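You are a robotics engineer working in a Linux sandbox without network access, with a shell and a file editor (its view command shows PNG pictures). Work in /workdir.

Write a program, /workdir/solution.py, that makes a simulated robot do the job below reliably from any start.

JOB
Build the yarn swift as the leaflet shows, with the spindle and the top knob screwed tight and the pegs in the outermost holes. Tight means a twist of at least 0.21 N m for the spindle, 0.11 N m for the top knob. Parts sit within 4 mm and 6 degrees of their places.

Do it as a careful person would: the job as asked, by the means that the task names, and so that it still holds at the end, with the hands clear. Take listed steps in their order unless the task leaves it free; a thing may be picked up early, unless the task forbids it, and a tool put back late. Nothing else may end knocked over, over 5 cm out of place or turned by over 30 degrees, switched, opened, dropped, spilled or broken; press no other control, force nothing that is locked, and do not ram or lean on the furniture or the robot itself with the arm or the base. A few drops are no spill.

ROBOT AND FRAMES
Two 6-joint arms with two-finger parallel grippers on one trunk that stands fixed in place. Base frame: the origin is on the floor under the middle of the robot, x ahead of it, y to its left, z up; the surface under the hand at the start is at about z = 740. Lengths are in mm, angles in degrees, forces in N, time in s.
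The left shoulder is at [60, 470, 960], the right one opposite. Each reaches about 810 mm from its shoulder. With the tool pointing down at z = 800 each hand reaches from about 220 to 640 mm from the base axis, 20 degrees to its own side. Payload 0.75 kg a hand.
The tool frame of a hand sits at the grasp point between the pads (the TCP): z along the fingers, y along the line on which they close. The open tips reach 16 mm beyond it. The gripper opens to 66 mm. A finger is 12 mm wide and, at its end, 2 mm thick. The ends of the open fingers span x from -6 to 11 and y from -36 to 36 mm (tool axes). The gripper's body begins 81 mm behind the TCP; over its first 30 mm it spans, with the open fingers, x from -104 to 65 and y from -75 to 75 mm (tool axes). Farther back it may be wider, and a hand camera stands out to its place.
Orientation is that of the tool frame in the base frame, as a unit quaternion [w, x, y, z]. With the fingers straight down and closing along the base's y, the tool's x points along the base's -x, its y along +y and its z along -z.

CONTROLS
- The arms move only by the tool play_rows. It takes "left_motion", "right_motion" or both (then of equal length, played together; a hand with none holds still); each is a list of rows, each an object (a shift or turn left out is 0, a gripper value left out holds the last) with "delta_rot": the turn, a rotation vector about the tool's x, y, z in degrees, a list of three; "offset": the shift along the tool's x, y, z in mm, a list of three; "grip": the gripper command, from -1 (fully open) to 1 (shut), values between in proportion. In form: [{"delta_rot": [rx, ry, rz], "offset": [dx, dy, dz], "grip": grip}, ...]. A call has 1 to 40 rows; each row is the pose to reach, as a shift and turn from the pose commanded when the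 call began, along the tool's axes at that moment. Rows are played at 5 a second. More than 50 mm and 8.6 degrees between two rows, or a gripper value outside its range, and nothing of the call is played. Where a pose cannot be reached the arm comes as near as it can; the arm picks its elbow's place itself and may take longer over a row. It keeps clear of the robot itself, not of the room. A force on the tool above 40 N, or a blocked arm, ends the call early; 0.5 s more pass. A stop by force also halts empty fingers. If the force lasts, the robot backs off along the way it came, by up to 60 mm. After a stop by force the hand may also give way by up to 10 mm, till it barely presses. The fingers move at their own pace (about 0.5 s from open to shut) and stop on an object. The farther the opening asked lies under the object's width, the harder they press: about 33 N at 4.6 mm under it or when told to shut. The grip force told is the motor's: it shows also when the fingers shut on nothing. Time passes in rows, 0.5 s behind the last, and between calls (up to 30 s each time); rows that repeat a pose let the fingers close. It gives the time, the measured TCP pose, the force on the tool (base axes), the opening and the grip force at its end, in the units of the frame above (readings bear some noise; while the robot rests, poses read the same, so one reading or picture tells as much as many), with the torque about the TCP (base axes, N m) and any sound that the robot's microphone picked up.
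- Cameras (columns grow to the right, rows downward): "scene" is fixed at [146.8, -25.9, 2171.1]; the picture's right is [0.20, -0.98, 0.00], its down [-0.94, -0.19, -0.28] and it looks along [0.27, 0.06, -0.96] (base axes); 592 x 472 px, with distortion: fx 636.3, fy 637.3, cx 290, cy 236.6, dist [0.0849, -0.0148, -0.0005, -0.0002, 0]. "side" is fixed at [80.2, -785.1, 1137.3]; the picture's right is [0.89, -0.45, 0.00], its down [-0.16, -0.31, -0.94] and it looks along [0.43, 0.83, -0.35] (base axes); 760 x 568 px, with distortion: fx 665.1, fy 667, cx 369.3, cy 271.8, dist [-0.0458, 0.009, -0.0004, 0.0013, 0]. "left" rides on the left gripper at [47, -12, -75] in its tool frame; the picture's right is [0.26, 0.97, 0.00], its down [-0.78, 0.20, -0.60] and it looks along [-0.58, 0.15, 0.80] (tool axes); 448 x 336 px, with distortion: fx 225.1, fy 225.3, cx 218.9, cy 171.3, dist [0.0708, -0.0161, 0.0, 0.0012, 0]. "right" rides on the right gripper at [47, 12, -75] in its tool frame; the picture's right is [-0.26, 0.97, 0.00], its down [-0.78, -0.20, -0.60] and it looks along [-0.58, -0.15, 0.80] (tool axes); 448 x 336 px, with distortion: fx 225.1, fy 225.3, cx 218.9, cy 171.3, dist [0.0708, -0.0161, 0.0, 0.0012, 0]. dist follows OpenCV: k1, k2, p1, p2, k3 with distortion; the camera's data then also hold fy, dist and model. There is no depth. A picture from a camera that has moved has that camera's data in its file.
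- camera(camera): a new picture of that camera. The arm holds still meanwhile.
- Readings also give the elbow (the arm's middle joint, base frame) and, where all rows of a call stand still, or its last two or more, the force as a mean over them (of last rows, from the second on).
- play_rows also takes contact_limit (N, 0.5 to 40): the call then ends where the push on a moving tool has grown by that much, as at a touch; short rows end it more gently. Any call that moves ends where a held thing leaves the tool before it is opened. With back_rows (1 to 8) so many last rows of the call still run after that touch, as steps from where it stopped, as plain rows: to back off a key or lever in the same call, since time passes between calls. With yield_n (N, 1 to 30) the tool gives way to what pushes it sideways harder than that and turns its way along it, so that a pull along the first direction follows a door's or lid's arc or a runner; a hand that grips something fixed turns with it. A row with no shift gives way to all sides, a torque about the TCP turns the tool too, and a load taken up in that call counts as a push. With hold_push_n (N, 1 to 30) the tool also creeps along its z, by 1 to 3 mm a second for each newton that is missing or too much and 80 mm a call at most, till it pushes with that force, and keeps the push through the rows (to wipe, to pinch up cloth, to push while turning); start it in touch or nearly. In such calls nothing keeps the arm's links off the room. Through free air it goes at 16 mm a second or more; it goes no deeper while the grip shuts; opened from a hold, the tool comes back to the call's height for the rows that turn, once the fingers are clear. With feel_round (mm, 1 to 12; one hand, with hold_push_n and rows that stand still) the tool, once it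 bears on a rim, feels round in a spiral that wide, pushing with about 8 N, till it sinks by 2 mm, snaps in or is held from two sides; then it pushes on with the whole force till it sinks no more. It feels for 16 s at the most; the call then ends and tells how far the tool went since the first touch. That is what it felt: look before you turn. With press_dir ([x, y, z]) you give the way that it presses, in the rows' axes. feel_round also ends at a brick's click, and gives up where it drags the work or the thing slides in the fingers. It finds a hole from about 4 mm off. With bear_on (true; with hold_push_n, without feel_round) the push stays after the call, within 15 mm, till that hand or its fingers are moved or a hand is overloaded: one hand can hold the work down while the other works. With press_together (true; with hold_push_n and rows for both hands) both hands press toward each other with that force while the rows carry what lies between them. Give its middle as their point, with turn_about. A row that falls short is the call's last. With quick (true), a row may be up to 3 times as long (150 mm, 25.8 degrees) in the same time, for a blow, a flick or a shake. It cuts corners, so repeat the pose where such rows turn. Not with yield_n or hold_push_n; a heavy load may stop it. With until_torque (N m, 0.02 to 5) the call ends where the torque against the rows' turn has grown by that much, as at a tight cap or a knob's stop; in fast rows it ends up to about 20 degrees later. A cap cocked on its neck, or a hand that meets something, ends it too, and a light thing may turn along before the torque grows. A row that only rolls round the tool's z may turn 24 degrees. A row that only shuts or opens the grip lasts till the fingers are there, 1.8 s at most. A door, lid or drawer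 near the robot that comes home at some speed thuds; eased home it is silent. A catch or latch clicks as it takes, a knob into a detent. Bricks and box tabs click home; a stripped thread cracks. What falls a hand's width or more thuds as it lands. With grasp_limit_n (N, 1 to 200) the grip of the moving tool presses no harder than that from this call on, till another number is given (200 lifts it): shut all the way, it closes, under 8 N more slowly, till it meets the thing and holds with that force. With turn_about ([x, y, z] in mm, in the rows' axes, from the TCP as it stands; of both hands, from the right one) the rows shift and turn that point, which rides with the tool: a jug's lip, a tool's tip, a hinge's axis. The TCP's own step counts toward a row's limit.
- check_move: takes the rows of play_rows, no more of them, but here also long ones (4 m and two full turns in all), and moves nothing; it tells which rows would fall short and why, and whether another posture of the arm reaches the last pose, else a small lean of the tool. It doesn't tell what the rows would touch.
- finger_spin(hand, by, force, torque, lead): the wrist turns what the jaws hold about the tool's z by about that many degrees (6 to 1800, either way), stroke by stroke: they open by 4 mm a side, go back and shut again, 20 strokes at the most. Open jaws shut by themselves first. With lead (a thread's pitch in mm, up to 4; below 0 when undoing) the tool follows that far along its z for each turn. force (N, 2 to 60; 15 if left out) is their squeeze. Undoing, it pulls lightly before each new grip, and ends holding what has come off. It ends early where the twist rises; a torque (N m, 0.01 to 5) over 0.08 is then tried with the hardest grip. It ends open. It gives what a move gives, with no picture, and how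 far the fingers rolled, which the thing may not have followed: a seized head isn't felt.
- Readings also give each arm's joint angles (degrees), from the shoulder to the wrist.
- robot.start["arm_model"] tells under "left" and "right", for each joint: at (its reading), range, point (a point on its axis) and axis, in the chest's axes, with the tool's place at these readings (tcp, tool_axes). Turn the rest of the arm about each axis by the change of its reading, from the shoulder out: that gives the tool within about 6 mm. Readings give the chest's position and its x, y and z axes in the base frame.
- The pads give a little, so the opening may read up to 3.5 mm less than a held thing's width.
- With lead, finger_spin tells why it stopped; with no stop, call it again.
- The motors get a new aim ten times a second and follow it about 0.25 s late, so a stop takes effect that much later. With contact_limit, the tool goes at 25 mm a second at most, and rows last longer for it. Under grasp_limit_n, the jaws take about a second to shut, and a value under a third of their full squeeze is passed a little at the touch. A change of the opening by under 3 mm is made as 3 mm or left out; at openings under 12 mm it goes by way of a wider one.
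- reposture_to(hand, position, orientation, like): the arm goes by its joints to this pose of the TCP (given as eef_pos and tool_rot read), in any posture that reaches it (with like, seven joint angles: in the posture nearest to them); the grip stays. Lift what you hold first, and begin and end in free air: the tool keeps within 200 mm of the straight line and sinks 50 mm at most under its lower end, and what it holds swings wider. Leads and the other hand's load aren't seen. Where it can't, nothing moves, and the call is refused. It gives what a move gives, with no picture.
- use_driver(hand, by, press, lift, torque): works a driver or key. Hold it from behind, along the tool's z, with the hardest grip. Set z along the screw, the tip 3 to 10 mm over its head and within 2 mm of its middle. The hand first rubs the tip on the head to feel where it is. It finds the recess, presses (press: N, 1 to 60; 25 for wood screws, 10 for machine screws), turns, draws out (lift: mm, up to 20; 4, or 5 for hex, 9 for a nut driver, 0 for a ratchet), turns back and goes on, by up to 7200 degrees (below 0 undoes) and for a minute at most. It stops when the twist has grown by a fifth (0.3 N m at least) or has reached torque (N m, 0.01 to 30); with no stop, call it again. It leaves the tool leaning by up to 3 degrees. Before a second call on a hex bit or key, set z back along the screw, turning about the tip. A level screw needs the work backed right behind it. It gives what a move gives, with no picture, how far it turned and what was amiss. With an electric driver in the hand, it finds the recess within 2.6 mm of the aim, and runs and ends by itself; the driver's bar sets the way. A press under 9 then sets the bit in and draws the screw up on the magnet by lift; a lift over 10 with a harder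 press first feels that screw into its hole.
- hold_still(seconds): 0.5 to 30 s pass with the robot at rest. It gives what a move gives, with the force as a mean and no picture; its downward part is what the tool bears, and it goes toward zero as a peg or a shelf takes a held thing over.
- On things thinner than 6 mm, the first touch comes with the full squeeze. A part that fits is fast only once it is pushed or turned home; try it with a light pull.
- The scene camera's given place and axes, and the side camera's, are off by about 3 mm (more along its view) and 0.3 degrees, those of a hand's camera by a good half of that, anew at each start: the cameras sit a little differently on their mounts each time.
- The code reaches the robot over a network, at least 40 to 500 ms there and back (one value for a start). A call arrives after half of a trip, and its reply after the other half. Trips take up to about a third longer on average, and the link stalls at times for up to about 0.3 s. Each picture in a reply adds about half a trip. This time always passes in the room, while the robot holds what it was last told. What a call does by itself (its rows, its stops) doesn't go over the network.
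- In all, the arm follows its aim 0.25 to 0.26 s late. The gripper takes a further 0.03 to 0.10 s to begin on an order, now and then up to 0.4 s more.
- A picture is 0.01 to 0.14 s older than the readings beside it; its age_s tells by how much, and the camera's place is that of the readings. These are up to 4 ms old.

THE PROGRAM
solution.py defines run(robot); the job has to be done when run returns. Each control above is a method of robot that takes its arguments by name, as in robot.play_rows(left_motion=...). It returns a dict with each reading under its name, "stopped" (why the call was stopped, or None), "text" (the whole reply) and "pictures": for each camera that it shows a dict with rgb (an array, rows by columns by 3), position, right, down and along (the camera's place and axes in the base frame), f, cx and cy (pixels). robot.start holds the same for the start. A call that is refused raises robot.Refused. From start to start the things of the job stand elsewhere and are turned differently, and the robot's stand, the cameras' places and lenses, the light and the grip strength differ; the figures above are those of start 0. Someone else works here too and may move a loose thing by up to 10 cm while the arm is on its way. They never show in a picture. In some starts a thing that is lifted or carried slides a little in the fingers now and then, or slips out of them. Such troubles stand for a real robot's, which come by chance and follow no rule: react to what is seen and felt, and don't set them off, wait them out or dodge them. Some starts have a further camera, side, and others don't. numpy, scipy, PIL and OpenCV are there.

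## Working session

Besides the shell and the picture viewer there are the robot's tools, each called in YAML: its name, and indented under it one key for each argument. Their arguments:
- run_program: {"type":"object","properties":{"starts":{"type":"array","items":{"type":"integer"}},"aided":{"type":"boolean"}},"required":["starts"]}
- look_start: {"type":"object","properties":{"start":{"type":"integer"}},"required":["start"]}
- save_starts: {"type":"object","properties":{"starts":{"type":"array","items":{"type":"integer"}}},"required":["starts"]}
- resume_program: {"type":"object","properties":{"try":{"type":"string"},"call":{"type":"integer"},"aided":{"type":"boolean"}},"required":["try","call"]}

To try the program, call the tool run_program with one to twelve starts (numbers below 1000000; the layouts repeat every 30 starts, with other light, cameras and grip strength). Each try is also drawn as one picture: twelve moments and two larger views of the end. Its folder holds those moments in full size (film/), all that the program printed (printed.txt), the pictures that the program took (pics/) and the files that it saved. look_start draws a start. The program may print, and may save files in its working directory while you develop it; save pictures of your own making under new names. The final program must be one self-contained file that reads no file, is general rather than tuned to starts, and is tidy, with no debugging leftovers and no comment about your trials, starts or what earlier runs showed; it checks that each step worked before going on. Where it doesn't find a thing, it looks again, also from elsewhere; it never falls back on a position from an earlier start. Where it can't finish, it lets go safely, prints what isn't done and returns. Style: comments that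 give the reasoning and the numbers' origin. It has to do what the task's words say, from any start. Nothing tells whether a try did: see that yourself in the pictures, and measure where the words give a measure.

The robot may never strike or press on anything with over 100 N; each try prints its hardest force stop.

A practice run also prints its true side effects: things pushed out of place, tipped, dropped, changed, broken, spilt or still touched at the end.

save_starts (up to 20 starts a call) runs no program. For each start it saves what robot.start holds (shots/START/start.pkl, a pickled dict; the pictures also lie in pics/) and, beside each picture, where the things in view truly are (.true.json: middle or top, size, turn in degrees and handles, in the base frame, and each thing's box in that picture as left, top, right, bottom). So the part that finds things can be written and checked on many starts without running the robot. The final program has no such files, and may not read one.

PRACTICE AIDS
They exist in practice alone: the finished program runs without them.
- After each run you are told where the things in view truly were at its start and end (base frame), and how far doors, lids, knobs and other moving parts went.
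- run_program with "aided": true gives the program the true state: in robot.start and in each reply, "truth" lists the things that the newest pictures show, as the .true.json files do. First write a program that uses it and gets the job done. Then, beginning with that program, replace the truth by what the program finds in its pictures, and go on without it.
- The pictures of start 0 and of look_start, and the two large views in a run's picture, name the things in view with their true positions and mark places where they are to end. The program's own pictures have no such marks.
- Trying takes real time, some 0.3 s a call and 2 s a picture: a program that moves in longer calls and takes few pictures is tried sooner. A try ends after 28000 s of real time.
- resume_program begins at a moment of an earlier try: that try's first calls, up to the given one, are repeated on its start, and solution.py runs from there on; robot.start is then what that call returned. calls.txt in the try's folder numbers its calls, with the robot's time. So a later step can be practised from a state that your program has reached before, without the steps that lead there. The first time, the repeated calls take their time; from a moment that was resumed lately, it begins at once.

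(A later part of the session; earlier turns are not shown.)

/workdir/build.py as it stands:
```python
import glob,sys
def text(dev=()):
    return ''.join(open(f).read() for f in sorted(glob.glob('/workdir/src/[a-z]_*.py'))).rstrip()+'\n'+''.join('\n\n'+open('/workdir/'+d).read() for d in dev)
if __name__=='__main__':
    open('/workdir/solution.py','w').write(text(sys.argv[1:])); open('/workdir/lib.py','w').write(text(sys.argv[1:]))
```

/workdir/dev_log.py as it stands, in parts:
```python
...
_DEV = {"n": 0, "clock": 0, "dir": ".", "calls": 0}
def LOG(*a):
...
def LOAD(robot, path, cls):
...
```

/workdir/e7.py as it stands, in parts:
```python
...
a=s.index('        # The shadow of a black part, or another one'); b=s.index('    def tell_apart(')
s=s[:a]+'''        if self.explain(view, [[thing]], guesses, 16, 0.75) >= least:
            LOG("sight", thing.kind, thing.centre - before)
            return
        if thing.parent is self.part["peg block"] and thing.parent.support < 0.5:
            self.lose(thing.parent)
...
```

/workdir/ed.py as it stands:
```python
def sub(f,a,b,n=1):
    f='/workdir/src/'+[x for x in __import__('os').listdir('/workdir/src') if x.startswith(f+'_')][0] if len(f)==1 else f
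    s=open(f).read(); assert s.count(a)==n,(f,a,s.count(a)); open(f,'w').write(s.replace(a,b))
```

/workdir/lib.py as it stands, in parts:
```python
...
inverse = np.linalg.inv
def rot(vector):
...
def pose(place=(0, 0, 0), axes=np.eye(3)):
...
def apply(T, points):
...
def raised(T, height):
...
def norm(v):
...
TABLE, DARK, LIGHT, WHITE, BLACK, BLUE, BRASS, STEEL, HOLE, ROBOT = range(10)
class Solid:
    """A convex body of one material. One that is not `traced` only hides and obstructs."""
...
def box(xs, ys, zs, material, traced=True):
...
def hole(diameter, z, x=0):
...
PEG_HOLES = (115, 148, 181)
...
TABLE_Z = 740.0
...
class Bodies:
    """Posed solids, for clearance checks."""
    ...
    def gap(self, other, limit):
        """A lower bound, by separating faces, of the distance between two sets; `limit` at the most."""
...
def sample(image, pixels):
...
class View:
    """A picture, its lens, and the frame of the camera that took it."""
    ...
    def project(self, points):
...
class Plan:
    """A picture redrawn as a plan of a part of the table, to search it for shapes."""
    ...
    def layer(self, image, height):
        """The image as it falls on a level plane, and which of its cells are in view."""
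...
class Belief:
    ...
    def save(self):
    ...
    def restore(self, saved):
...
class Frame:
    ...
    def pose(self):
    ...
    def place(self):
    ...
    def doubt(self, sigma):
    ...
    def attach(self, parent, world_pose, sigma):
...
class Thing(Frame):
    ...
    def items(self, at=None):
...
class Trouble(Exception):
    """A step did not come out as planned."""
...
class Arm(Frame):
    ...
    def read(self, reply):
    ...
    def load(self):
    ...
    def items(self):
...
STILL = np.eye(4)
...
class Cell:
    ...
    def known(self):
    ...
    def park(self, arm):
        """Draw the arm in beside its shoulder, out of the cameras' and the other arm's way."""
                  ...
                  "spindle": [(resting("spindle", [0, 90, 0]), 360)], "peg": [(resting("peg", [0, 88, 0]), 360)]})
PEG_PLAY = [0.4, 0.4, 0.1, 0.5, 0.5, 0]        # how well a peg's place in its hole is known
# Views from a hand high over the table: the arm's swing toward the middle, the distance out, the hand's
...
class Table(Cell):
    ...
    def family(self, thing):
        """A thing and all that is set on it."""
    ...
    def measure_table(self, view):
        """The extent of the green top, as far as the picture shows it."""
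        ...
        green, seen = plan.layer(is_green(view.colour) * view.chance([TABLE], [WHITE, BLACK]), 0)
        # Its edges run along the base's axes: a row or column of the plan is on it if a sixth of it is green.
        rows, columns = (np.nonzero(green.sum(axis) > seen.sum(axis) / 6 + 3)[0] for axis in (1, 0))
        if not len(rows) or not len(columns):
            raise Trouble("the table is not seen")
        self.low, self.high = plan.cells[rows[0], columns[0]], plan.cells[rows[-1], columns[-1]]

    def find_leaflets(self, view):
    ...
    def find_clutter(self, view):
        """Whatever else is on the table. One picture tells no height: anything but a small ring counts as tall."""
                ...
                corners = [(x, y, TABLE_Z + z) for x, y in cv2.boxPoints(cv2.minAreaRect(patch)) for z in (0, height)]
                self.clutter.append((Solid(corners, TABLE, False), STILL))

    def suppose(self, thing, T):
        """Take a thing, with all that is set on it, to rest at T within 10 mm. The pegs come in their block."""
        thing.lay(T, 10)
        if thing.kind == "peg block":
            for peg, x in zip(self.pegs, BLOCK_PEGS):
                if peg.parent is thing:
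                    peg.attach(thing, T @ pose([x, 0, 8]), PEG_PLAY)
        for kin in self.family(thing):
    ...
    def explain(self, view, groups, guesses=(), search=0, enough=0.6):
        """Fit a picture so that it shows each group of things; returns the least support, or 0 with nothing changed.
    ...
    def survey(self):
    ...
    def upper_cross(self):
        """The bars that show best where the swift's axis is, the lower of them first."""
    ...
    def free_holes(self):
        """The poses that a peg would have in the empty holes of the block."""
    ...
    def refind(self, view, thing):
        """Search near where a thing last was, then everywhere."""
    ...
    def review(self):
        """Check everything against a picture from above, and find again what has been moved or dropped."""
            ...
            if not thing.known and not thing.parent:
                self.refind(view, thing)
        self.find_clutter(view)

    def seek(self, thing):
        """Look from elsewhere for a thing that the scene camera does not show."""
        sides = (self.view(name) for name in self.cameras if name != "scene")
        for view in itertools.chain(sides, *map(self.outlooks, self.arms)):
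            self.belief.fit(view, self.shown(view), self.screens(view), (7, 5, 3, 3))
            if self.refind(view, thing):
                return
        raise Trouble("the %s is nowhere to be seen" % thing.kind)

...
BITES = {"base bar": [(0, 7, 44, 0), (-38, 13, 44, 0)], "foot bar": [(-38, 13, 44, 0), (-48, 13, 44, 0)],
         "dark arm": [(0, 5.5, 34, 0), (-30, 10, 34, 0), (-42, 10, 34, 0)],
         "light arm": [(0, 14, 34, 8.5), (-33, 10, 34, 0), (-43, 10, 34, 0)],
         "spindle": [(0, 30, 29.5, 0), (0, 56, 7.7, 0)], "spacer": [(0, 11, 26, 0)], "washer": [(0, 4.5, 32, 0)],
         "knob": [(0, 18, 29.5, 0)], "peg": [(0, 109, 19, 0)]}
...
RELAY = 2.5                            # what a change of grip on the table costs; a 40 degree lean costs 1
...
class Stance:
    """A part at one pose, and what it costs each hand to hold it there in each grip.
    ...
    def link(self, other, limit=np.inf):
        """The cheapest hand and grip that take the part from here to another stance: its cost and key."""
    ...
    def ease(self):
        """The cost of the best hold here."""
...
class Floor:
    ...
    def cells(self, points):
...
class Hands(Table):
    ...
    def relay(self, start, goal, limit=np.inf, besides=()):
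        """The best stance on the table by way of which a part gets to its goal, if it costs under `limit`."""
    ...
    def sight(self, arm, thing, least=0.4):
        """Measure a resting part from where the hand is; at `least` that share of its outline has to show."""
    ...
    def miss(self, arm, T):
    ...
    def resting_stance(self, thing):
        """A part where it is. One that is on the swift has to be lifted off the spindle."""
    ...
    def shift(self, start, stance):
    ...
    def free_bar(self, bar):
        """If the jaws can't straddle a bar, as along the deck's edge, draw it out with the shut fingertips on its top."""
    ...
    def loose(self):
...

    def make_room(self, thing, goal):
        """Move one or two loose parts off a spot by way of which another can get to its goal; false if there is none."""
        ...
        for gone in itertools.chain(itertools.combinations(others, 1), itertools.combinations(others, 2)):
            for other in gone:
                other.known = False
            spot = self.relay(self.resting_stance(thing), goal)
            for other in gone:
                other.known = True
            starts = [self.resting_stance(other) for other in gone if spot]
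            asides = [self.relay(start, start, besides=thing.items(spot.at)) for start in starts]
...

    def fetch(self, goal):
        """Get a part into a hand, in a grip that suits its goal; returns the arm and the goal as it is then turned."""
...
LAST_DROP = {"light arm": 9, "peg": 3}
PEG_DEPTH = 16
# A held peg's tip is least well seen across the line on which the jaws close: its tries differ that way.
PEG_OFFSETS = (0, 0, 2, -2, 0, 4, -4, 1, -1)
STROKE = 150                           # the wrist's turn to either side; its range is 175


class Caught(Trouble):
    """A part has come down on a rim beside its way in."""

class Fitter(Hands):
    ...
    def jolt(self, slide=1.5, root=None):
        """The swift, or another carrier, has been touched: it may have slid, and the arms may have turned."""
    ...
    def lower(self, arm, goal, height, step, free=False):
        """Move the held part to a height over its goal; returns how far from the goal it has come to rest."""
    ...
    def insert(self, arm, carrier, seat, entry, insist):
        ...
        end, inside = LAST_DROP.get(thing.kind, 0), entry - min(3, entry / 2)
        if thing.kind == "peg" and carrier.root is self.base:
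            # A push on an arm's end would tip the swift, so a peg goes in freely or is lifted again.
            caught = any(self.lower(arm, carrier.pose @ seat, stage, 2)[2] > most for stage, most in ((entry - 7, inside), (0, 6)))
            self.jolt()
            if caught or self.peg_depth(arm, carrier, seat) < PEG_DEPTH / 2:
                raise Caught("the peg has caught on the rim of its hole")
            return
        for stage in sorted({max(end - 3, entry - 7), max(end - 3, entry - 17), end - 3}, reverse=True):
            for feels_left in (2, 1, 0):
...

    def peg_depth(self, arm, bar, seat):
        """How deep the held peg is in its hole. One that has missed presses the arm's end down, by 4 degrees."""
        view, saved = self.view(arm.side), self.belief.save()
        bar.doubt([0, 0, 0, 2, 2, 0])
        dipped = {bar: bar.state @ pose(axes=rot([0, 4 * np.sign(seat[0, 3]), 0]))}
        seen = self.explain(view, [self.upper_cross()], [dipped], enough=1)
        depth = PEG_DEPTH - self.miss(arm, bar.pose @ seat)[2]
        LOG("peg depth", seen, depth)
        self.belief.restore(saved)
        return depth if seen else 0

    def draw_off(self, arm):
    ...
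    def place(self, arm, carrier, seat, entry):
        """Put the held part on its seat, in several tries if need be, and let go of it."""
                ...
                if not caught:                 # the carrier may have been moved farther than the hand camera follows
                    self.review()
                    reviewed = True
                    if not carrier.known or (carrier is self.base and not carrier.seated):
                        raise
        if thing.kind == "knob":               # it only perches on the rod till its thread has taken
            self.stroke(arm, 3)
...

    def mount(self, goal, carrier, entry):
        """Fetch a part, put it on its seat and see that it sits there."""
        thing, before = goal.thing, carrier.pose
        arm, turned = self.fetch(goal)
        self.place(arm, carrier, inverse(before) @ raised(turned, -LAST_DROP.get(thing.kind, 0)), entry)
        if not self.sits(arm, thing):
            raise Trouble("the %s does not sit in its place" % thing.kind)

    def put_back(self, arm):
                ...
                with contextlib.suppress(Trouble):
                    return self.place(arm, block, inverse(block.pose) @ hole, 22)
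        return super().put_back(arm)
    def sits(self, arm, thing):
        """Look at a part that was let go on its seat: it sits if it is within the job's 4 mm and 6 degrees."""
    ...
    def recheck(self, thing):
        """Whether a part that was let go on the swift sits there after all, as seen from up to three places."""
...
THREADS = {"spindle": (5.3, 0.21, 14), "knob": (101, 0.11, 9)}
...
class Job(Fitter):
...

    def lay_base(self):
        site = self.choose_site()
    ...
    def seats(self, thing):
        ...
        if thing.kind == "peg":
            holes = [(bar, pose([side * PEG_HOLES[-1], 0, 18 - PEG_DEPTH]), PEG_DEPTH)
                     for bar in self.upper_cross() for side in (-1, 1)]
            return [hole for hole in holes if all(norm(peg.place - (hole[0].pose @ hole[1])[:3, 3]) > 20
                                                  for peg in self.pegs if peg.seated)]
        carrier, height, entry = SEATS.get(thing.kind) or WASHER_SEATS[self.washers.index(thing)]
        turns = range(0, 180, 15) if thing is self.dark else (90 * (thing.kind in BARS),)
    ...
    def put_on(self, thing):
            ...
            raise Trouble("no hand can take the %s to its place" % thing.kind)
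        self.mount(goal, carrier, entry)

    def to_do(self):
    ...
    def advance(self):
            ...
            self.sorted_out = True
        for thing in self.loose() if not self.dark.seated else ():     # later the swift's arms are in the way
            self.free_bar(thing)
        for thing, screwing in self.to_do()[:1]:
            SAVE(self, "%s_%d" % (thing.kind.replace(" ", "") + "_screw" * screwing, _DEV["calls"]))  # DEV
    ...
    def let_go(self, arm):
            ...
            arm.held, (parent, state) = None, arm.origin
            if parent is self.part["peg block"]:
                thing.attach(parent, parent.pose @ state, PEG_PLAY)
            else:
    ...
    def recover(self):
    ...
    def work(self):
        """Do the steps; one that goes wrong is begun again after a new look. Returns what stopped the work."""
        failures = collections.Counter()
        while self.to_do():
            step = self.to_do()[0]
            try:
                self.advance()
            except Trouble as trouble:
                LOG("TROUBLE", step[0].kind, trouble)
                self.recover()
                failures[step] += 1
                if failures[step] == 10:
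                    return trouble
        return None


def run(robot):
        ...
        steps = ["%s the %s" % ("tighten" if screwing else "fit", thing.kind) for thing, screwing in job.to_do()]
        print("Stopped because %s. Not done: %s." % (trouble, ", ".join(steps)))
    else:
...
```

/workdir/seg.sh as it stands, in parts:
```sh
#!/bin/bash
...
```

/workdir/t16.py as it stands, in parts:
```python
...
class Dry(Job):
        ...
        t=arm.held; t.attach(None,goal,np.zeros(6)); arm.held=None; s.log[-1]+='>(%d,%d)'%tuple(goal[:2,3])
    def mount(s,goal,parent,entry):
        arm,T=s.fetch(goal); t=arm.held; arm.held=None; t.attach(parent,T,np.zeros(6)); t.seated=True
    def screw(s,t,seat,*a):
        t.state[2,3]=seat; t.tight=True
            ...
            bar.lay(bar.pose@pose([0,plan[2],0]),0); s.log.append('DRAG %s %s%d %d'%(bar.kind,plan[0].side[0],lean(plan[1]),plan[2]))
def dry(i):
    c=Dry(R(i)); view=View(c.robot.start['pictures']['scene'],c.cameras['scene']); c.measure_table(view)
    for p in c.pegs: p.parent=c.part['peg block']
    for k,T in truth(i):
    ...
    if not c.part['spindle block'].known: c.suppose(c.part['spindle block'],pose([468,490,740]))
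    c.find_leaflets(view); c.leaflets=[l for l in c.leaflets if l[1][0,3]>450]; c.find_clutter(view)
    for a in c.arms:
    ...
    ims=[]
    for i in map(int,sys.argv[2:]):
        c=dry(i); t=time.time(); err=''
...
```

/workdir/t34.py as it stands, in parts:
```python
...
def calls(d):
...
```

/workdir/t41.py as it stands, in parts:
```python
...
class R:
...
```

```bash
cd /workdir && export OMP_NUM_THREADS=1 OPENBLAS_NUM_THREADS=1 && python3 - <<'E'
from ed import sub
sub('f','''        # Its edges run along the base's axes: a row or column of the plan is on it if a sixth of it is green.
        rows, columns = (np.nonzero(green.sum(axis) > seen.sum(axis) / 6 + 3)[0] for axis in (1, 0))
''','''        # Its edges run along the base's axes: a row or column of the plan is on it if a sixth of it is green.
        # Far to the sides, a lawn seen through a window may be green too.
        ahead = np.abs(plan.cells[0, :, 1]) < 550
        rows = np.nonzero(green @ ahead > seen @ ahead / 6 + 3)[0]
        columns = np.nonzero(green[rows].sum(0) > seen[rows].sum(0) / 6 + 3)[0]
''')
sub('f','''                self.clutter.append((Solid(corners, TABLE, False), STILL))
''','''                self.clutter.append((Solid(corners, TABLE, False), STILL))
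        # So does what lies outside the picture. Only beside a part may a hand pass over it; even there, a tile
        # under the table's top keeps the floor from being used.
        plan, parts = Plan(view, self.low, self.high + 60, [], 60), Bodies([item for t in self.known() for item in t.items()])
        for x, y in plan.cells[plan.layer(view.grey, 0)[1] < 0.5]:
            at = pose([x, y, TABLE_Z])
            if min(norm(at[:3, 3] - arm.shoulder) for arm in self.arms) < 850:
                self.clutter.append((TALL_TILE if Bodies([(TALL_TILE, at)]).gap(parts, 90) == 90 else SUNK_TILE, at))
''')
sub('f','''PEG_PLAY = ''','''TALL_TILE, SUNK_TILE = (box((-45, 45), (-45, 45), zs, TABLE, False) for zs in ((0, 190), (-60, -50)))
PEG_PLAY = ''')
# the overview is handed back, and pegs are checked in it
sub('f','''                self.refind(view, thing)
        self.find_clutter(view)
''','''                self.refind(view, thing)
        self.find_clutter(view)
        return view

    def hole_shows(self, view, peg):
        """Whether a picture has a peg's hole nearly as dark as the empty ones beside it, rather than like the wood."""
        xs = np.sign(peg.seat[0, 3]) * np.array([*PEG_HOLES, 90, 131.5])
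        points = [[(x + dx, dy, 18) for dx, dy in ((0, 0), (2, 0), (-2, 0), (0, 2), (0, -2))] for x in xs]
        grey = sample(view.grey, view.project(apply(peg.parent.pose, points))).mean(1)
        return grey[2] < 0.7 * grey[:2].min() + 0.3 * grey[3:].min()
''')
sub('j','''        self.review()
        for thing in self.things:
            if not thing.known and not thing.parent and thing.kind != "spindle block":
                self.seek(thing)
''','''        view = self.review()
        for peg in self.pegs:
            if peg.seated and self.hole_shows(view, peg):
                self.recheck(peg)
        for thing in self.things:
            if not thing.known and not thing.parent and (thing.kind in BITES or len(self.family(thing)) > 1):
                self.seek(thing)
''')
sub('j','''        for thing in self.loose() if not self.dark.seated else ():     # later the swift's arms are in the way
            self.free_bar(thing)
''','''        self.return_pegs()
        for thing in self.loose() if not self.dark.seated else ():     # later the swift's arms are in the way
            self.free_bar(thing)
            self.uncover(thing)
''')
sub('j','''    def lay_base(self):''','''    def replant(self, peg, holes):
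        """Move a peg to the handiest of some holes off the swift, each given by its carrier, seat and depth."""
        start = self.resting_stance(peg)
        goals = [(self.goal(peg, carrier.pose @ seat, depth), carrier, depth) for carrier, seat, depth in holes]
        goal, carrier, depth = min(goals, key=lambda option: start.link(option[0])[0])
        arm = self.put_in(goal, carrier, depth)
        self.sight(arm, peg)

    def return_pegs(self):
        block = self.part["peg block"]
        for peg in self.pegs:
            if peg.parent and peg.root not in (block, self.base) and peg.known and block.known:
                self.replant(peg, [(block, inverse(block.pose) @ hole, BLOCK_DEPTH) for hole in self.free_holes()])

    def uncover(self, thing):
        """Where the pegs keep both hands from a part, stand the nearest in a loose arm while the part is moved."""
        pegs = sorted((peg for peg in self.pegs if peg.parent is self.part["peg block"] and peg.known),
                      key=lambda peg: norm(peg.place - thing.centre))
        for count in range(len(pegs) + 1):
            with self.without(pegs[:count]):
                start = self.resting_stance(thing)
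                if start.ease() < np.inf:
                    break
        if count and start.ease() < np.inf:
            aside = self.relay(start, start, besides=[item for peg in pegs for item in peg.items()])
            arms = [bar for bar in (self.dark, self.part["light arm"]) if bar.known and bar is not thing]
            if aside and arms:
                for peg in pegs[:count]:
                    self.replant(peg, self.peg_holes(arms, PEG_HOLES[::2]))
                self.shift(self.resting_stance(thing), Stance(self, thing, aside.at))
                self.return_pegs()

    def peg_holes(self, bars, distances):
        """The empty holes at some distances from the middle of some arms: each one's arm, seat and depth."""
        holes = [(bar, pose([side * x, 0, 18 - PEG_DEPTH]), PEG_DEPTH) for bar in bars for x in distances for side in (-1, 1)]
        return [(bar, seat, depth) for bar, seat, depth in holes
                if all(norm(peg.state[:2, 3] - seat[:2, 3]) > 20 for peg in self.pegs
                       if peg.parent is bar and (peg.seated or not bar.seated))]

    def lay_base(self):''')
sub('j','''            holes = [(bar, pose([side * PEG_HOLES[-1], 0, 18 - PEG_DEPTH]), PEG_DEPTH)
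                     for bar in self.upper_cross() for side in (-1, 1)]
            return [hole for hole in holes if all(norm(peg.place - (hole[0].pose @ hole[1])[:3, 3]) > 20
                                                  for peg in self.pegs if peg.seated)]
''','''            return self.peg_holes(self.upper_cross(), PEG_HOLES[-1:])
''')
sub('j','''        failures = collections.Counter()
        while self.to_do():
            step = self.to_do()[0]
            try:
                self.advance()
            except Trouble as trouble:
                LOG("TROUBLE", step[0].kind, trouble)
                self.recover()
                failures[step] += 1
                if failures[step] == 10:
                    return trouble
        return None
''','''        failures = collections.Counter()
        while True:
            step = tuple(self.to_do()[:1])     # with none left, there is a last look at the whole
            try:
                self.advance()
                if not step and not self.to_do():
                    return None
            except Trouble as trouble:
                LOG("TROUBLE", step and step[0][0].kind, trouble)
                self.recover()
                failures[step] += 1
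                if failures[step] == 10:
                    return trouble
''')
sub('j','''", ".join(steps)))''','''", ".join(steps) or "the last check"))''')
sub('j','''            if parent is self.part["peg block"]:
                thing.attach''','''            if parent and thing.kind == "peg":
                thing.attach''')
sub('i','''    def mount(self, goal, carrier, entry):
        """Fetch a part, put it on its seat and see that it sits there."""
        thing, before = goal.thing, carrier.pose
        arm, turned = self.fetch(goal)
        self.place(arm, carrier, inverse(before) @ raised(turned, -LAST_DROP.get(thing.kind, 0)), entry)
        if not self.sits(arm, thing):
            raise Trouble("the %s does not sit in its place" % thing.kind)
''','''    def put_in(self, goal, carrier, entry):
        """Fetch a part and put it on its seat; returns the arm that did it."""
        before = carrier.pose
        arm, turned = self.fetch(goal)
        self.place(arm, carrier, inverse(before) @ raised(turned, -LAST_DROP.get(goal.thing.kind, 0)), entry)
        return arm
''')
sub('j','''        self.mount(goal, carrier, entry)
''','''        if not self.sits(self.put_in(goal, carrier, entry), thing):
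            raise Trouble("the %s does not sit in its place" % thing.kind)
''')
sub('i','''inverse(block.pose) @ hole, 22)''','''inverse(block.pose) @ hole, BLOCK_DEPTH)''')
sub('i','''PEG_DEPTH = 16
''','''PEG_DEPTH, BLOCK_DEPTH = 16, 22        # of the holes in the arms and in the peg block
''')
sub('h','''            for other in gone:
                other.known = False
            spot = self.relay(self.resting_stance(thing), goal)
            for other in gone:
                other.known = True
''','''            with self.without(gone):
                spot = self.relay(self.resting_stance(thing), goal)
''')
sub('h','''    def make_room(self''','''    @contextlib.contextmanager
    def without(self, things):
        """Plan as if some known things were gone."""
        for thing in things:
            thing.known = False
        yield
        for thing in things:
            thing.known = True

    def make_room(self''')
# a peg that binds
sub('i','''        if thing.kind == "peg" and carrier.root is self.base:
            # A push on an arm's end would tip the swift, so a peg goes in freely or is lifted again.
            caught = any(self.lower(arm, carrier.pose @ seat, stage, 2)[2] > most for stage, most in ((entry - 7, inside), (0, 6)))
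            self.jolt()
            if caught or self.peg_depth(arm, carrier, seat) < PEG_DEPTH / 2:
                raise Caught("the peg has caught on the rim of its hole")
            return
''','''        if thing.kind == "peg" and carrier.root is self.base:
            return self.plant(arm, carrier, seat)
''')
sub('i','''    def peg_depth(self, arm, bar, seat):
        """How deep the held peg is in its hole. One that has missed presses the arm's end down, by 4 degrees."""
        view, saved = self.view(arm.side), self.belief.save()
        bar.doubt([0, 0, 0, 2, 2, 0])
        dipped = {bar: bar.state @ pose(axes=rot([0, 4 * np.sign(seat[0, 3]), 0]))}
        seen = self.explain(view, [self.upper_cross()], [dipped], enough=1)
        depth = PEG_DEPTH - self.miss(arm, bar.pose @ seat)[2]
        LOG("peg depth", seen, depth)
        self.belief.restore(saved)
        return depth if seen else 0
''','''    def peg_depth(self, arm, bar, seat, dips):
        """How deep the held peg is in its hole, while it may have dipped the arm's end by one of some angles."""
        view, saved = self.view(arm.side), self.belief.save()
        bar.doubt([0, 0, 0, 2, 2, 0])
        seen = self.explain(view, [self.upper_cross()], [{bar: bar.state @ dipped(seat, angle)} for angle in dips], enough=1)
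        depth = PEG_DEPTH - self.miss(arm, bar.pose @ seat)[2]
        LOG("peg depth", seen, depth)
        self.belief.restore(saved)
        return depth if seen else -np.inf

    def plant(self, arm, bar, seat):
        """Lower the held peg into an arm of the swift, till it is deep enough to slide home by itself.

        A push would tip the swift, so a peg that meets the rim is lifted again. But one that is part way in
        and askew binds, and would lift the swift: if the arm's end comes up with it, it is eased in instead.
        """
        went = all(self.lower(arm, bar.pose @ seat, stage, 2)[2] < stage + 5 for stage in (PEG_DEPTH - 7, 0))
        self.jolt()
        if went and self.peg_depth(arm, bar, seat, [PLAY]) > PEG_DEPTH / 2:
            return
        self.lower(arm, bar.pose @ seat, PEG_DEPTH + 9, 3)
        if self.peg_depth(arm, bar, seat, [-PLAY, -2 * PLAY]) < -3:
            raise Caught("the peg has caught on the rim of its hole")
        for rock in ((0, 0), (2, 0), (0, 2), (-2, 0), (0, -2), (4, 0), (0, 4), (-4, 0), (0, -4)):
            self.lower(arm, bar.pose @ dipped(seat, PLAY) @ seat @ pose(axes=rot([*rock, 0])), 3, 2)
            self.jolt()
            if self.peg_depth(arm, bar, seat, [PLAY, 2 * PLAY]) > PEG_DEPTH / 2:
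                break
''')
sub('i','''class Caught(Trouble):''','''def dipped(seat, angle):
    """The turn of an arm that takes a hole's end of it down."""
    return pose(axes=rot([0, angle * np.sign(seat[0, 3]), 0]))


class Caught(Trouble):''')
sub('i','''STROKE = 150 ''','''PLAY = 4                               # the degrees by which the arms rock on the spindle at a touch
STROKE = 150 ''')
E
python3 build.py dev_log.py && python3 t41.py | tr '|' '\n' | grep -E '034:82|^ 1 |:62|^ 10 |^ 2 |^ 22 |:77'; cat resume.sh dev_resume.py
```

```text
 034:62 200 -1000 845 450 
 034:77 195 -730 845 645 
 034:82 260 -980 955 545 
 1 255 -955 950 545 
 2 200 -1000 855 445 
 10 185 -745 835 605 
 22 260 -605 960 555 
#!/bin/bash
# usage: resume.sh statefile [extra dev files]  -> builds a solution.py that goes on from that state
cat > /workdir/dev_resume.py <<EOF
def _run(robot):
    job = LOAD(robot, "/workdir/$1", Job)
    globals().get("EXPERIMENT", lambda j: print(j.work(), [(t.kind, s) for t, s in j.to_do()]))(job)
    for arm in job.arms:
        if not arm.held:
            job.park(arm)
EOF
shift
python3 /workdir/build.py dev_log.py dev_resume.py "$@"
def _run(robot):
    job = LOAD(robot, "/workdir/runs/028_start6/state_spindle_screw_131.pkl", Job)
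    globals().get("EXPERIMENT", lambda j: print(j.work(), [(t.kind, s) for t, s in j.to_do()]))(job)
    for arm in job.arms:
        if not arm.held:
            job.park(arm)
```

```bash
cd /workdir && export OMP_NUM_THREADS=1 OPENBLAS_NUM_THREADS=1 && python3 - <<'E'
from ed import sub
sub('f','''        rows = np.nonzero(green @ ahead > seen @ ahead / 6 + 3)[0]
''','''        rows = np.nonzero((green.sum(1) > seen.sum(1) / 6 + 3) & (green @ ahead > 5))[0]
''')
E
python3 build.py dev_log.py && python3 t41.py | cut -c1-1700; python3 - <<'E'
import re
s=open('/workdir/t16.py').read()
s=s.replace('''    def mount(s,goal,parent,entry):
        arm,T=s.fetch(goal); t=arm.held; arm.held=None; t.attach(parent,T,np.zeros(6)); t.seated=True
''','''    def put_in(s,goal,parent,entry):
        arm,T=s.fetch(goal); t=arm.held; arm.held=None; t.attach(parent,raised(T,-LAST_DROP.get(t.kind,0)),np.zeros(6)); t.seat=t.state
        if parent.root is not s.base: s.log[-1]+='>'+parent.kind
        return arm
    def sits(s,arm,t): t.seated=True; return True
    def sight(s,*a): pass
    def hole_shows(s,*a): return False
''')
s=s.replace('''def dry(i):
    c=Dry(R(i)); view=View(c.robot.start['pictures']['scene'],c.cameras['scene']); c.measure_table(view)
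''','''def dry(src):
    import t41
    t41.Job=Dry; c,view=t41.job(src); c.measure_table(view); i=int(src.split('start')[-1])%30
''').replace("for i in map(int,sys.argv[2:]):","for i in sys.argv[2:]:").replace("c.leaflets=[l for l in c.leaflets if l[1][0,3]>450]; ","")
open('/workdir/t16.py','w').write(s)
E
python3 t16.py v/a.png runs/034_start82 runs/034_start78 22 18 runs/034_start77 1
```

```text
031:0 255 -640 940 490 | 031:13 210 -1000 900 495 | 031:14 210 -820 905 495 | 031:19 205 -1000 910 495 | 031:3 210 -515 900 600 | 031:7 210 -575 860 605 | 032:0 255 -640 940 490 | 032:13 210 -1000 900 495 | 032:14 210 -820 905 495 | 032:19 205 -1000 910 495 | 032:5 220 -915 910 645 | 032:9 195 -560 850 545 | 033:30 255 -645 955 495 | 033:32 185 -700 820 455 | 033:39 185 -630 845 535 | 033:40 210 -690 860 600 | 033:41 205 -835 900 440 | 033:43 210 -670 905 500 | 033:52 265 -600 955 545 | 033:56 215 -765 905 495 | 034:61 260 -830 955 550 | 034:62 200 -1000 845 450 | 034:64 210 -1000 910 545 | 034:68 210 -525 910 710 | 034:75 210 -985 900 490 | 034:76 200 -1000 895 555 | 034:77 195 -730 845 645 | 034:78 210 -620 885 590 | 034:82 255 -980 955 545 | 034:87 205 -605 900 600 | 0 255 -640 940 490 | 1 255 -955 950 545 | 2 200 -1000 855 445 | 3 210 -515 900 595 | 4 215 -550 905 545 | 5 220 -925 910 650 | 6 210 -485 855 595 | 7 210 -575 865 600 | 8 205 -755 905 700 | 9 185 -565 845 550 | 10 185 -745 835 605 | 11 215 -960 895 455 | 12 180 -630 845 450 | 13 210 -1000 900 495 | 14 210 -860 905 495 | 15 210 -1000 895 500 | 16 205 -750 905 545 | 17 215 -545 855 640 | 18 210 -505 905 600 | 19 205 -1000 910 495 | 20 270 -635 960 650 | 21 215 -920 895 495 | 22 260 -605 960 555 | 23 215 -1000 895 595 | 24 265 -455 900 590 | 25 200 -970 860 555 | 26 210 -655 900 495 | 27 220 -705 910 605 | 28 210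 -580 900 495 | 29 205 -670 910 495 | 
runs/034_start82 24s washer:r56!>(435,-65) base:l19*>(480,40) base:l12>(505,140) foot:l0 spindle:l47*! spacer:l12 washer:l24 dark:l34 swing-30 light:l0 washer:r0>(315,-20) washer:l0 swing15 knob:l12>(330,385) knob:l0 peg:r12 swing-75 peg:r12 swing-90 peg:r11 swing-90 peg:r12 
runs/034_start78 14s knob:l0>(375,475) base:r24>(360,-5) base:l0>(450,210) spacer:l12>(570,295) foot:l0 spindle:l52! spacer:l0 washer:l12 dark:l12 light:l0 washer:l0 knob:l0 peg:r19 swing-75 peg:r19 swing-90 peg:r19 swing-90 peg:r19 
22 8s peg:r12>dark washer:r24>(485,-65) peg:r12>peg block base:l19*>(470,55) base:l12>(510,135) foot:l0 FAIL no hand can take the spindle to its place
18 13s knob:l0>(375,470) base:r24>(360,-10) base:l0>(460,205) spacer:l12>(585,275) foot:l0 spindle:l52! spacer:l0 washer:l12 dark:l12 light:l0 washer:l0 knob:l0 peg:r19 swing-75 peg:r19 swing-90 peg:r19 swing-90 peg:r19 
runs/034_start77 13s base:l0>(415,120) foot:l0 spindle:l0>(540,301) spindle:l52! spacer:l0 washer:r0>(390,-25) washer:l12 dark:r16*>(390,-70) dark:l12 light:l16*>(435,410) light:l0 washer:l0 knob:l0 peg:r0 peg:l19 swing-60 peg:r0 swing-90 peg:r0 
1 19s spacer:l0>(510,290) knob:l24>(645,395) base:l16*>(465,135) foot:l12 spindle:l24*>(495,361) spindle:l45 spacer:l0 washer:l0 dark:r24>(360,-130) dark:l24 swing-45 light:l0 washer:r0>(330,-25) washer:l0 knob:l0 peg:r19 peg:r19 swing-105 peg:r12 swing-90 peg:r12 
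```

View /workdir/v/a.png

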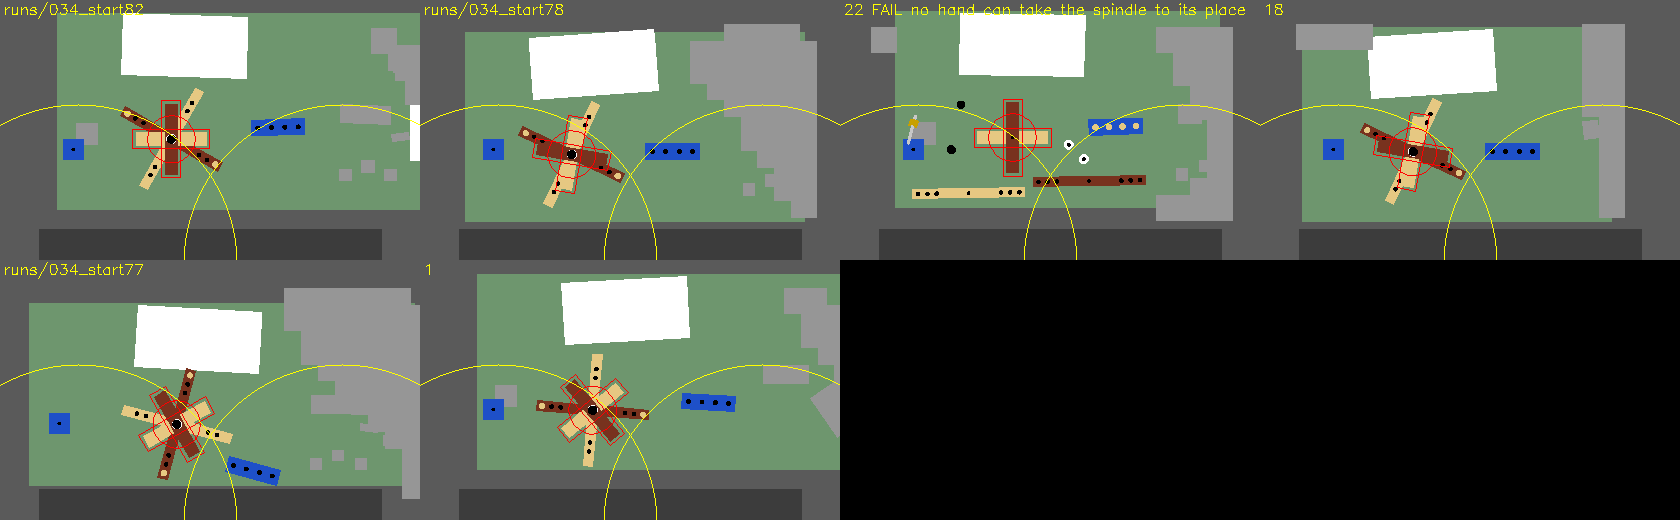

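```bash
cd /workdir && export OMP_NUM_THREADS=1 OPENBLAS_NUM_THREADS=1 && python3 - <<'E'
from ed import sub
sub('j','''        for count in range(len(pegs) + 1):
            with self.without(pegs[:count]):
                start = self.resting_stance(thing)
                if start.ease() < np.inf:
                    break
        if count and start.ease() < np.inf:
''','''        best = (np.inf, 0, None)
        for count in range(len(pegs) + 1):
            if RELAY * count < best[0]:
                with self.without(pegs[:count]):
                    start = self.resting_stance(thing)
                best = min(best, (RELAY * count + start.ease(), count, start), key=first)
        _, count, start = best
        if count:
''')
sub('f','''        low, high = np.maximum(low, self.low), np.minimum(high, self.high)
''','''        low, high = np.maximum(low, self.low - 25), np.minimum(high, self.high + 25)
''')
E
cat > hybrid.sh <<'E'
#!/bin/bash
# usage: hybrid.sh rundir statefile call [extra] -> goes on from the state, with recorded replies up to the call and live after it
cat > /workdir/dev_resume.py <<EOF
class Hybrid:
    def __init__(s, live):
        f, s.live, s.Refused, s.rec = open("/workdir/$1/calls.pkl", "rb"), live, live.Refused, []
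        for _ in range($3 + 1):
            s.rec.append(_pickle.load(f))

    def __getattr__(s, name):
        def f(**kw):
            if _DEV["calls"] >= $3:
                return getattr(s.live, name)(**kw)
            _DEV["calls"] += 1
            n, k, r = s.rec[_DEV["calls"]]
            assert n == name, (n, name, _DEV["calls"])
            return r
        return f


def _run(robot):
    job = LOAD(Hybrid(robot), "/workdir/$1/$2", Job)
    try:
        for thing, screwing in job.to_do()[:1]:
            job.screw(thing, *THREADS[thing.kind]) if screwing else job.lay_base() if thing is job.base else job.put_on(thing)
    except Trouble as t:
        LOG("TROUBLE", t)
        job.recover()
    globals().get("EXPERIMENT", lambda j: print(j.work(), [(t.kind, s) for t, s in j.to_do()]))(job)
    for arm in job.arms:
        if not arm.held:
            job.park(arm)
EOF
shift; shift; shift
python3 /workdir/build.py dev_log.py dev_resume.py "$@"
E
chmod +x hybrid.sh; python3 build.py dev_log.py; python3 t16.py v/a.png runs/034_start82 | cut -c1-150; python3 t37.py x; ./hybrid.sh runs/034_start77 state_peg_594.pkl 614
```

```text
runs/034_start82 25s peg:r11>dark washer:r24>(465,-65) peg:r12>peg block base:l19*>(480,40) base:l12>(505,140) foot:l0 spindle:l47*! spacer:l12 washer
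59 033_start39: light arm missing, washer missing | 034_start68: spindle off 11 -106 | 034_start78: foot bar missing, knob missing | 034_start87: knob missing | 0: light arm missing, dark arm missing, washer missing | 1: knob off 743 0 | 2: spindle missing, washer missing, knob off 319 0 | 3: spindle block missing, dark arm missing, knob missing | 4: foot bar missing | 5: foot bar off 1190 0 | 7: spindle block missing, spindle missing, washer missing, knob missing | 8: base bar off 93 0, spindle missing | 9: spindle block missing | 10: foot bar missing, spindle missing, washer missing, spacer off 227 0, knob off 728 0 | 11: foot bar off 1178 0, knob off 303 0 | 12: knob off 244 0 | 13: foot bar off 1204 0, base bar off 600 0, spindle off 982 -36 | 14: light arm missing, dark arm off 345 0, foot bar off 281 0, base bar missing, spindle off 414 110, washer missing, washer missing | 15: light arm missing, dark arm off 55 0 | 16: spacer off 796 0 | 17: spindle block missing, washer missing, knob off 801 0 | 19: washer missing, knob missing | 20: knob off 223 0 | 23: base bar missing, knob off 1136 0 | 24: light arm missing, spacer missing | 25: knob off 826 0 | 26: light arm off 789 0, dark arm missing | 27: knob off 33 0 | 28: washer missing | 29: spindle missing, knob off 443 0
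```

resume_program:
  try: "034_start77"
  call: 614

```text
start 77: the program ran to its end; ended at 1243 s after 99 calls; force stops 0; side effects: none; picture: runs/035_start77/film.png
truly, at the start (base frame, mm): swift base bar middle [362.0, 187.0, 752.0], turned 48.0 degrees; swift foot bar middle [298.0, 471.0, 752.0], turned -78.0 degrees; spacer middle [601.0, 361.0, 750.0], turned 60.0 degrees; thick washer middle [415.0, -111.0, 744.0], turned -70.0 degrees; swift arm middle [567.0, -85.0, 749.0], turned -89.0 degrees; swift arm middle [215.0, 315.0, 749.0], turned -91.0 degrees; thick washer middle [587.0, 540.0, 744.0], turned 54.0 degrees; yarn peg middle [268.0, -81.0, 807.0], turned -105.0 degrees; yarn peg middle [255.0, -128.0, 807.0], turned -105.0 degrees; yarn peg middle [242.0, -174.0, 807.0], turned -105.0 degrees; yarn peg middle [230.0, -220.0, 807.0], turned -105.0 degrees; spindle middle [541.0, 232.0, 755.0], turned -68.0 degrees; top knob middle [449.0, 335.0, 752.0], turned 37.0 degrees; peg block middle [249.0, -151.0, 755.0], turned -105.0 degrees; spindle block middle [418.0, 540.0, 754.0], turned -90.0 degrees; cork brake ring middle [278.0, -370.0, 744.0], turned -90.0 degrees
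truly, at the end (base frame, mm): swift base bar middle [408.0, 132.0, 752.0], turned -152.0 degrees; swift foot bar middle [408.0, 132.0, 752.0], turned 118.0 degrees; spacer middle [408.0, 132.0, 796.0], turned -30.0 degrees; thick washer middle [408.0, 132.0, 810.0], turned 178.0 degrees; swift arm middle [408.0, 132.0, 823.0], turned -12.0 degrees; swift arm middle [408.0, 132.0, 823.0], turned -102.0 degrees; thick washer middle [408.0, 132.0, 836.0], turned -137.0 degrees; yarn peg middle [369.0, -45.0, 876.0], turned -117.0 degrees; yarn peg middle [585.0, 96.0, 876.0], turned -146.0 degrees; yarn peg middle [230.0, 168.0, 876.0], turned 157.0 degrees; yarn peg middle [447.0, 308.0, 876.0], turned 120.0 degrees; spindle middle [408.0, 132.0, 798.0], turned -19.0 degrees; top knob middle [408.0, 132.0, 853.0], turned 1.0 degrees; yarn guide post middle [408.0, -540.0, 808.0], turned -90.0 degrees; cork brake ring middle [278.0, -530.0, 744.0], turned -90.0 degrees; lazy kate base middle [401.0, -750.0, 761.0], turned -90.0 degrees
None []
```

```bash
cd /workdir && export OMP_NUM_THREADS=1 OPENBLAS_NUM_THREADS=1 && ./seg.sh 035_start77 614 640 120; python3 build.py dev_log.py; cat > t42.py <<'E'
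import t41,lib,sys
from lib import *
lib.LOG=lambda *a: print('   ',*a) if a[0]=='find' else None
for s in sys.argv[1:]:
    c,view=t41.job('runs/'+s); c.overview=lambda:view; c.calibrate=lambda a:None; print(s); c.survey()
E
python3 t42.py 034_start78 034_start68 | sed 's/array//g' | cut -c1-170;  grep -a 'find spindle\|find knob' runs/034_start68/log.txt runs/034_start87/log.txt | cut -c1-190; grep -a 'find light\|find washer' runs/033_start39/log.txt | cut -c1-190
```

```text
[614 0] explain [('dark arm', 123, 135, '')]
[614 0] peg depth 0.91 2.26
[615 1125] lower 25 [-0.64 -1.73 27.73]
[616 1125] explain [('dark arm', 153, 166, '')]
[616 1125] peg depth 0.92 -10.43
[616 1125] RETRY the peg has caught on the rim of its hole
[619 1128] explain [('dark arm', 139, 156, ''), ('peg', 64, 68, '')]
[619 1128] in hand [-0.15 -0.16 -0.  ] [ 0.19 -0.22 -0.06]
[620 1129] lower 28 [ 0.27  0.36 28.65]
[621 1129] explain [('dark arm', 151, 165, ''), ('peg', 67, 68, '')]
[621 1129] in hand [-0.01 -0.06  0.03] [ 0.08 -0.   -0.04]
[622 1130] lower 23 [-0.33 -0.83 22.37]
[623 1131] lower 20 [-0.54 -0.61 20.05]
[624 1132] lower 18 [-0.85  0.85 17.39]
[625 1133] lower 28 [ 0.6   0.31 29.73]
[626 1135] lower 23 [ 0.7  -0.76 23.46]
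[627 1136] lower 20 [-0.09 -0.45 19.93]
[628 1136] lower 18 [-1.07  0.02 16.28]
[629 1137] lower 28 [-0.26 -0.75 29.63]
[630 1139] lower 23 [ 0.4  -0.07 23.11]
[631 1140] lower 20 [ 0.69  0.2  19.06]
[632 1140] lower 18 [-0.25 -1.65 19.31]
[633 1141] lower 28 [-0.47 -1.23 29.63]
[634 1143] lower 23 [ 0.19  0.44 22.14]
[635 1144] lower 20 [ 0.19  0.35 19.2 ]
[636 1144] lower 18 [ 0.93 -0.47 18.08]
[637 1145] lower 28 [-0.77  0.32 28.77]
[638 1146] lower 23 [ 0.44  0.47 22.87]
[639 1148] lower 20 [ 0.38 -0.16 19.31]
[640 1148] lower 18 [-1.08 -0.04 16.53]
034_start78
    find peg block True [(0.76, 0.94, ([ 459., -150.]))]
    find spindle block True [(0.93, 1.0, ([466., 485.]))]
    find light arm True [(0.79, 0.8, ([245., 374.])), (0.7, 0.44, ([246., 468.])), (0.69, 0.35, ([ 193., -360.]))]
    find dark arm True [(0.93, 0.86, ([284., -80.]))]
    find foot bar False [(0.65, 0.55, ([ 188., -289.])), (0.58, 0.61, ([ 187., -348.])), (0.57, 0.34, ([354., 603.]))]
    find base bar True [(0.93, 0.96, ([ 565., -100.]))]
    find spindle True [(0.41, 0.85, ([646., 416.]))]
    find washer True [(0.61, 0.7, ([432.,  35.])), (0.6, 0.7, ([560., 112.])), (0.58, 0.08, ([747., 605.]))]
    find washer True [(0.6, 0.7, ([560., 112.])), (0.58, 0.08, ([747., 605.]))]
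    find spacer True [(0.77, 0.67, ([571., 227.])), (0.57, 0.2, ([197.,  19.])), (0.56, 0.66, ([404., 101.]))]
    find knob False [(0.56, 0.48, ([196.,  19.])), (0.55, 0.46, ([711., 601.])), (0.54, 0.42, ([197., -38.]))]
034_start68
    find peg block True [(0.79, 0.98, ([295., -82.]))]
    find spindle block True [(0.87, 1.0, ([468., 600.]))]
    find light arm True [(0.7, 0.94, ([278., 394.]))]
    find dark arm True [(0.92, 0.96, ([ 440., -230.]))]
    find foot bar True [(0.71, 0.98, ([582., 377.]))]
    find base bar True [(0.94, 1.0, ([425., 122.]))]
    find spindle True [(0.47, 0.81, ([355., 524.]))]
    find washer True [(0.65, 0.7, ([556.,  34.])), (0.64, 0.7, ([558., 172.])), (0.47, 0.08, ([ 927., -436.]))]
    find washer True [(0.64, 0.7, ([558., 171.])), (0.47, 0.07, ([ 927., -436.]))]
    find spacer True [(0.89, 0.69, ([506., 127.])), (0.78, 0.68, ([355., 115.]))]
    find knob True [(0.66, 1.0, ([353., 114.]))]
runs/034_start68/log.txt:[3 8] find spindle block True [(0.87, 1.0, array([468., 601.]))]
runs/034_start68/log.txt:[3 8] find spindle True [(0.48, 0.8, array([354., 524.]))]
runs/034_start68/log.txt:[3 8] find knob True [(0.66, 1.0, array([352., 114.]))]
runs/034_start87/log.txt:[3 8] find spindle block True [(0.96, 0.94, array([465., 493.]))]
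runs/034_start87/log.txt:[3 8] find spindle True [(0.61, 0.86, array([520., 143.]))]
runs/034_start87/log.txt:[3 8] find knob True [(0.53, 0.98, array([374., 134.]))]
[3 9] find light arm True [(0.65, 0.73, array([223., 286.])), (0.57, 0.49, array([223., 173.])), (0.54, 0.32, array([311., 374.]))]
[3 9] find washer True [(0.78, 0.7, array([400., 202.])), (0.75, 0.71, array([507.,  12.]))]
[3 9] find washer True [(0.75, 0.71, array([507.,  12.]))]
```

```bash
cd /workdir && ls && wc -l src/* && grep -n "self.low - 25" -n src/f_survey.py
```

```text
ba.pkl
ba.py
build.py
dev_log.py
dev_resume.py
devtools.py
dry.sh
e1.py
e2.py
e3.py
e4.py
e5.py
e6.py
e7.py
ed.py
fingfit.py
fitter.py
geo.py
hybrid.sh
kfit.py
kin.py
lib.py
lib0.py
mont.py
off
off_a.txt
off_b.txt
old_g_hands.py
pics
pnp.py
pnp0.pkl
replay.py
resume.sh
runs
seg.sh
shapes.py
shots
snap.py
snaps
solution.py
src
src_ctx3
src_ctx5
src_ctx6
src_ctx7
src_ctx8
start0
sumlog.sh
t1.py
t10.py
t11.py
t12.py
t13.py
t14.py
t15.py
t16.py
t17.py
t18.py
t19.py
t2.py
t20.py
t21.py
t22.py
t23.py
t24.py
t25.py
t26.py
t27.py
t28.py
t29.py
t3.py
t30.py
t31.py
t32.py
t33.py
t34.py
t35.py
t36.py
t37.py
t38.py
t39.py
t4.py
t40.py
t41.py
t42.py
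t5.py
t6.py
t7.py
t8.py
t9.py
tr.py
tw.py
v
x1.py
x2.py
x3.py
x4.py
x5.py
x6.py
x7.py
x8.py
x9.py
xlib.py
   208 src/a_geometry.py
   310 src/b_vision.py
   159 src/c_world.py
   187 src/d_arm.py
   168 src/e_cell.py
   318 src/f_survey.py
   193 src/g_grips.py
   310 src/h_hands.py
   315 src/i_fits.py
   285 src/j_job.py
  2453 total
104:        low, high = np.maximum(low, self.low - 25), np.minimum(high, self.high + 25)
```

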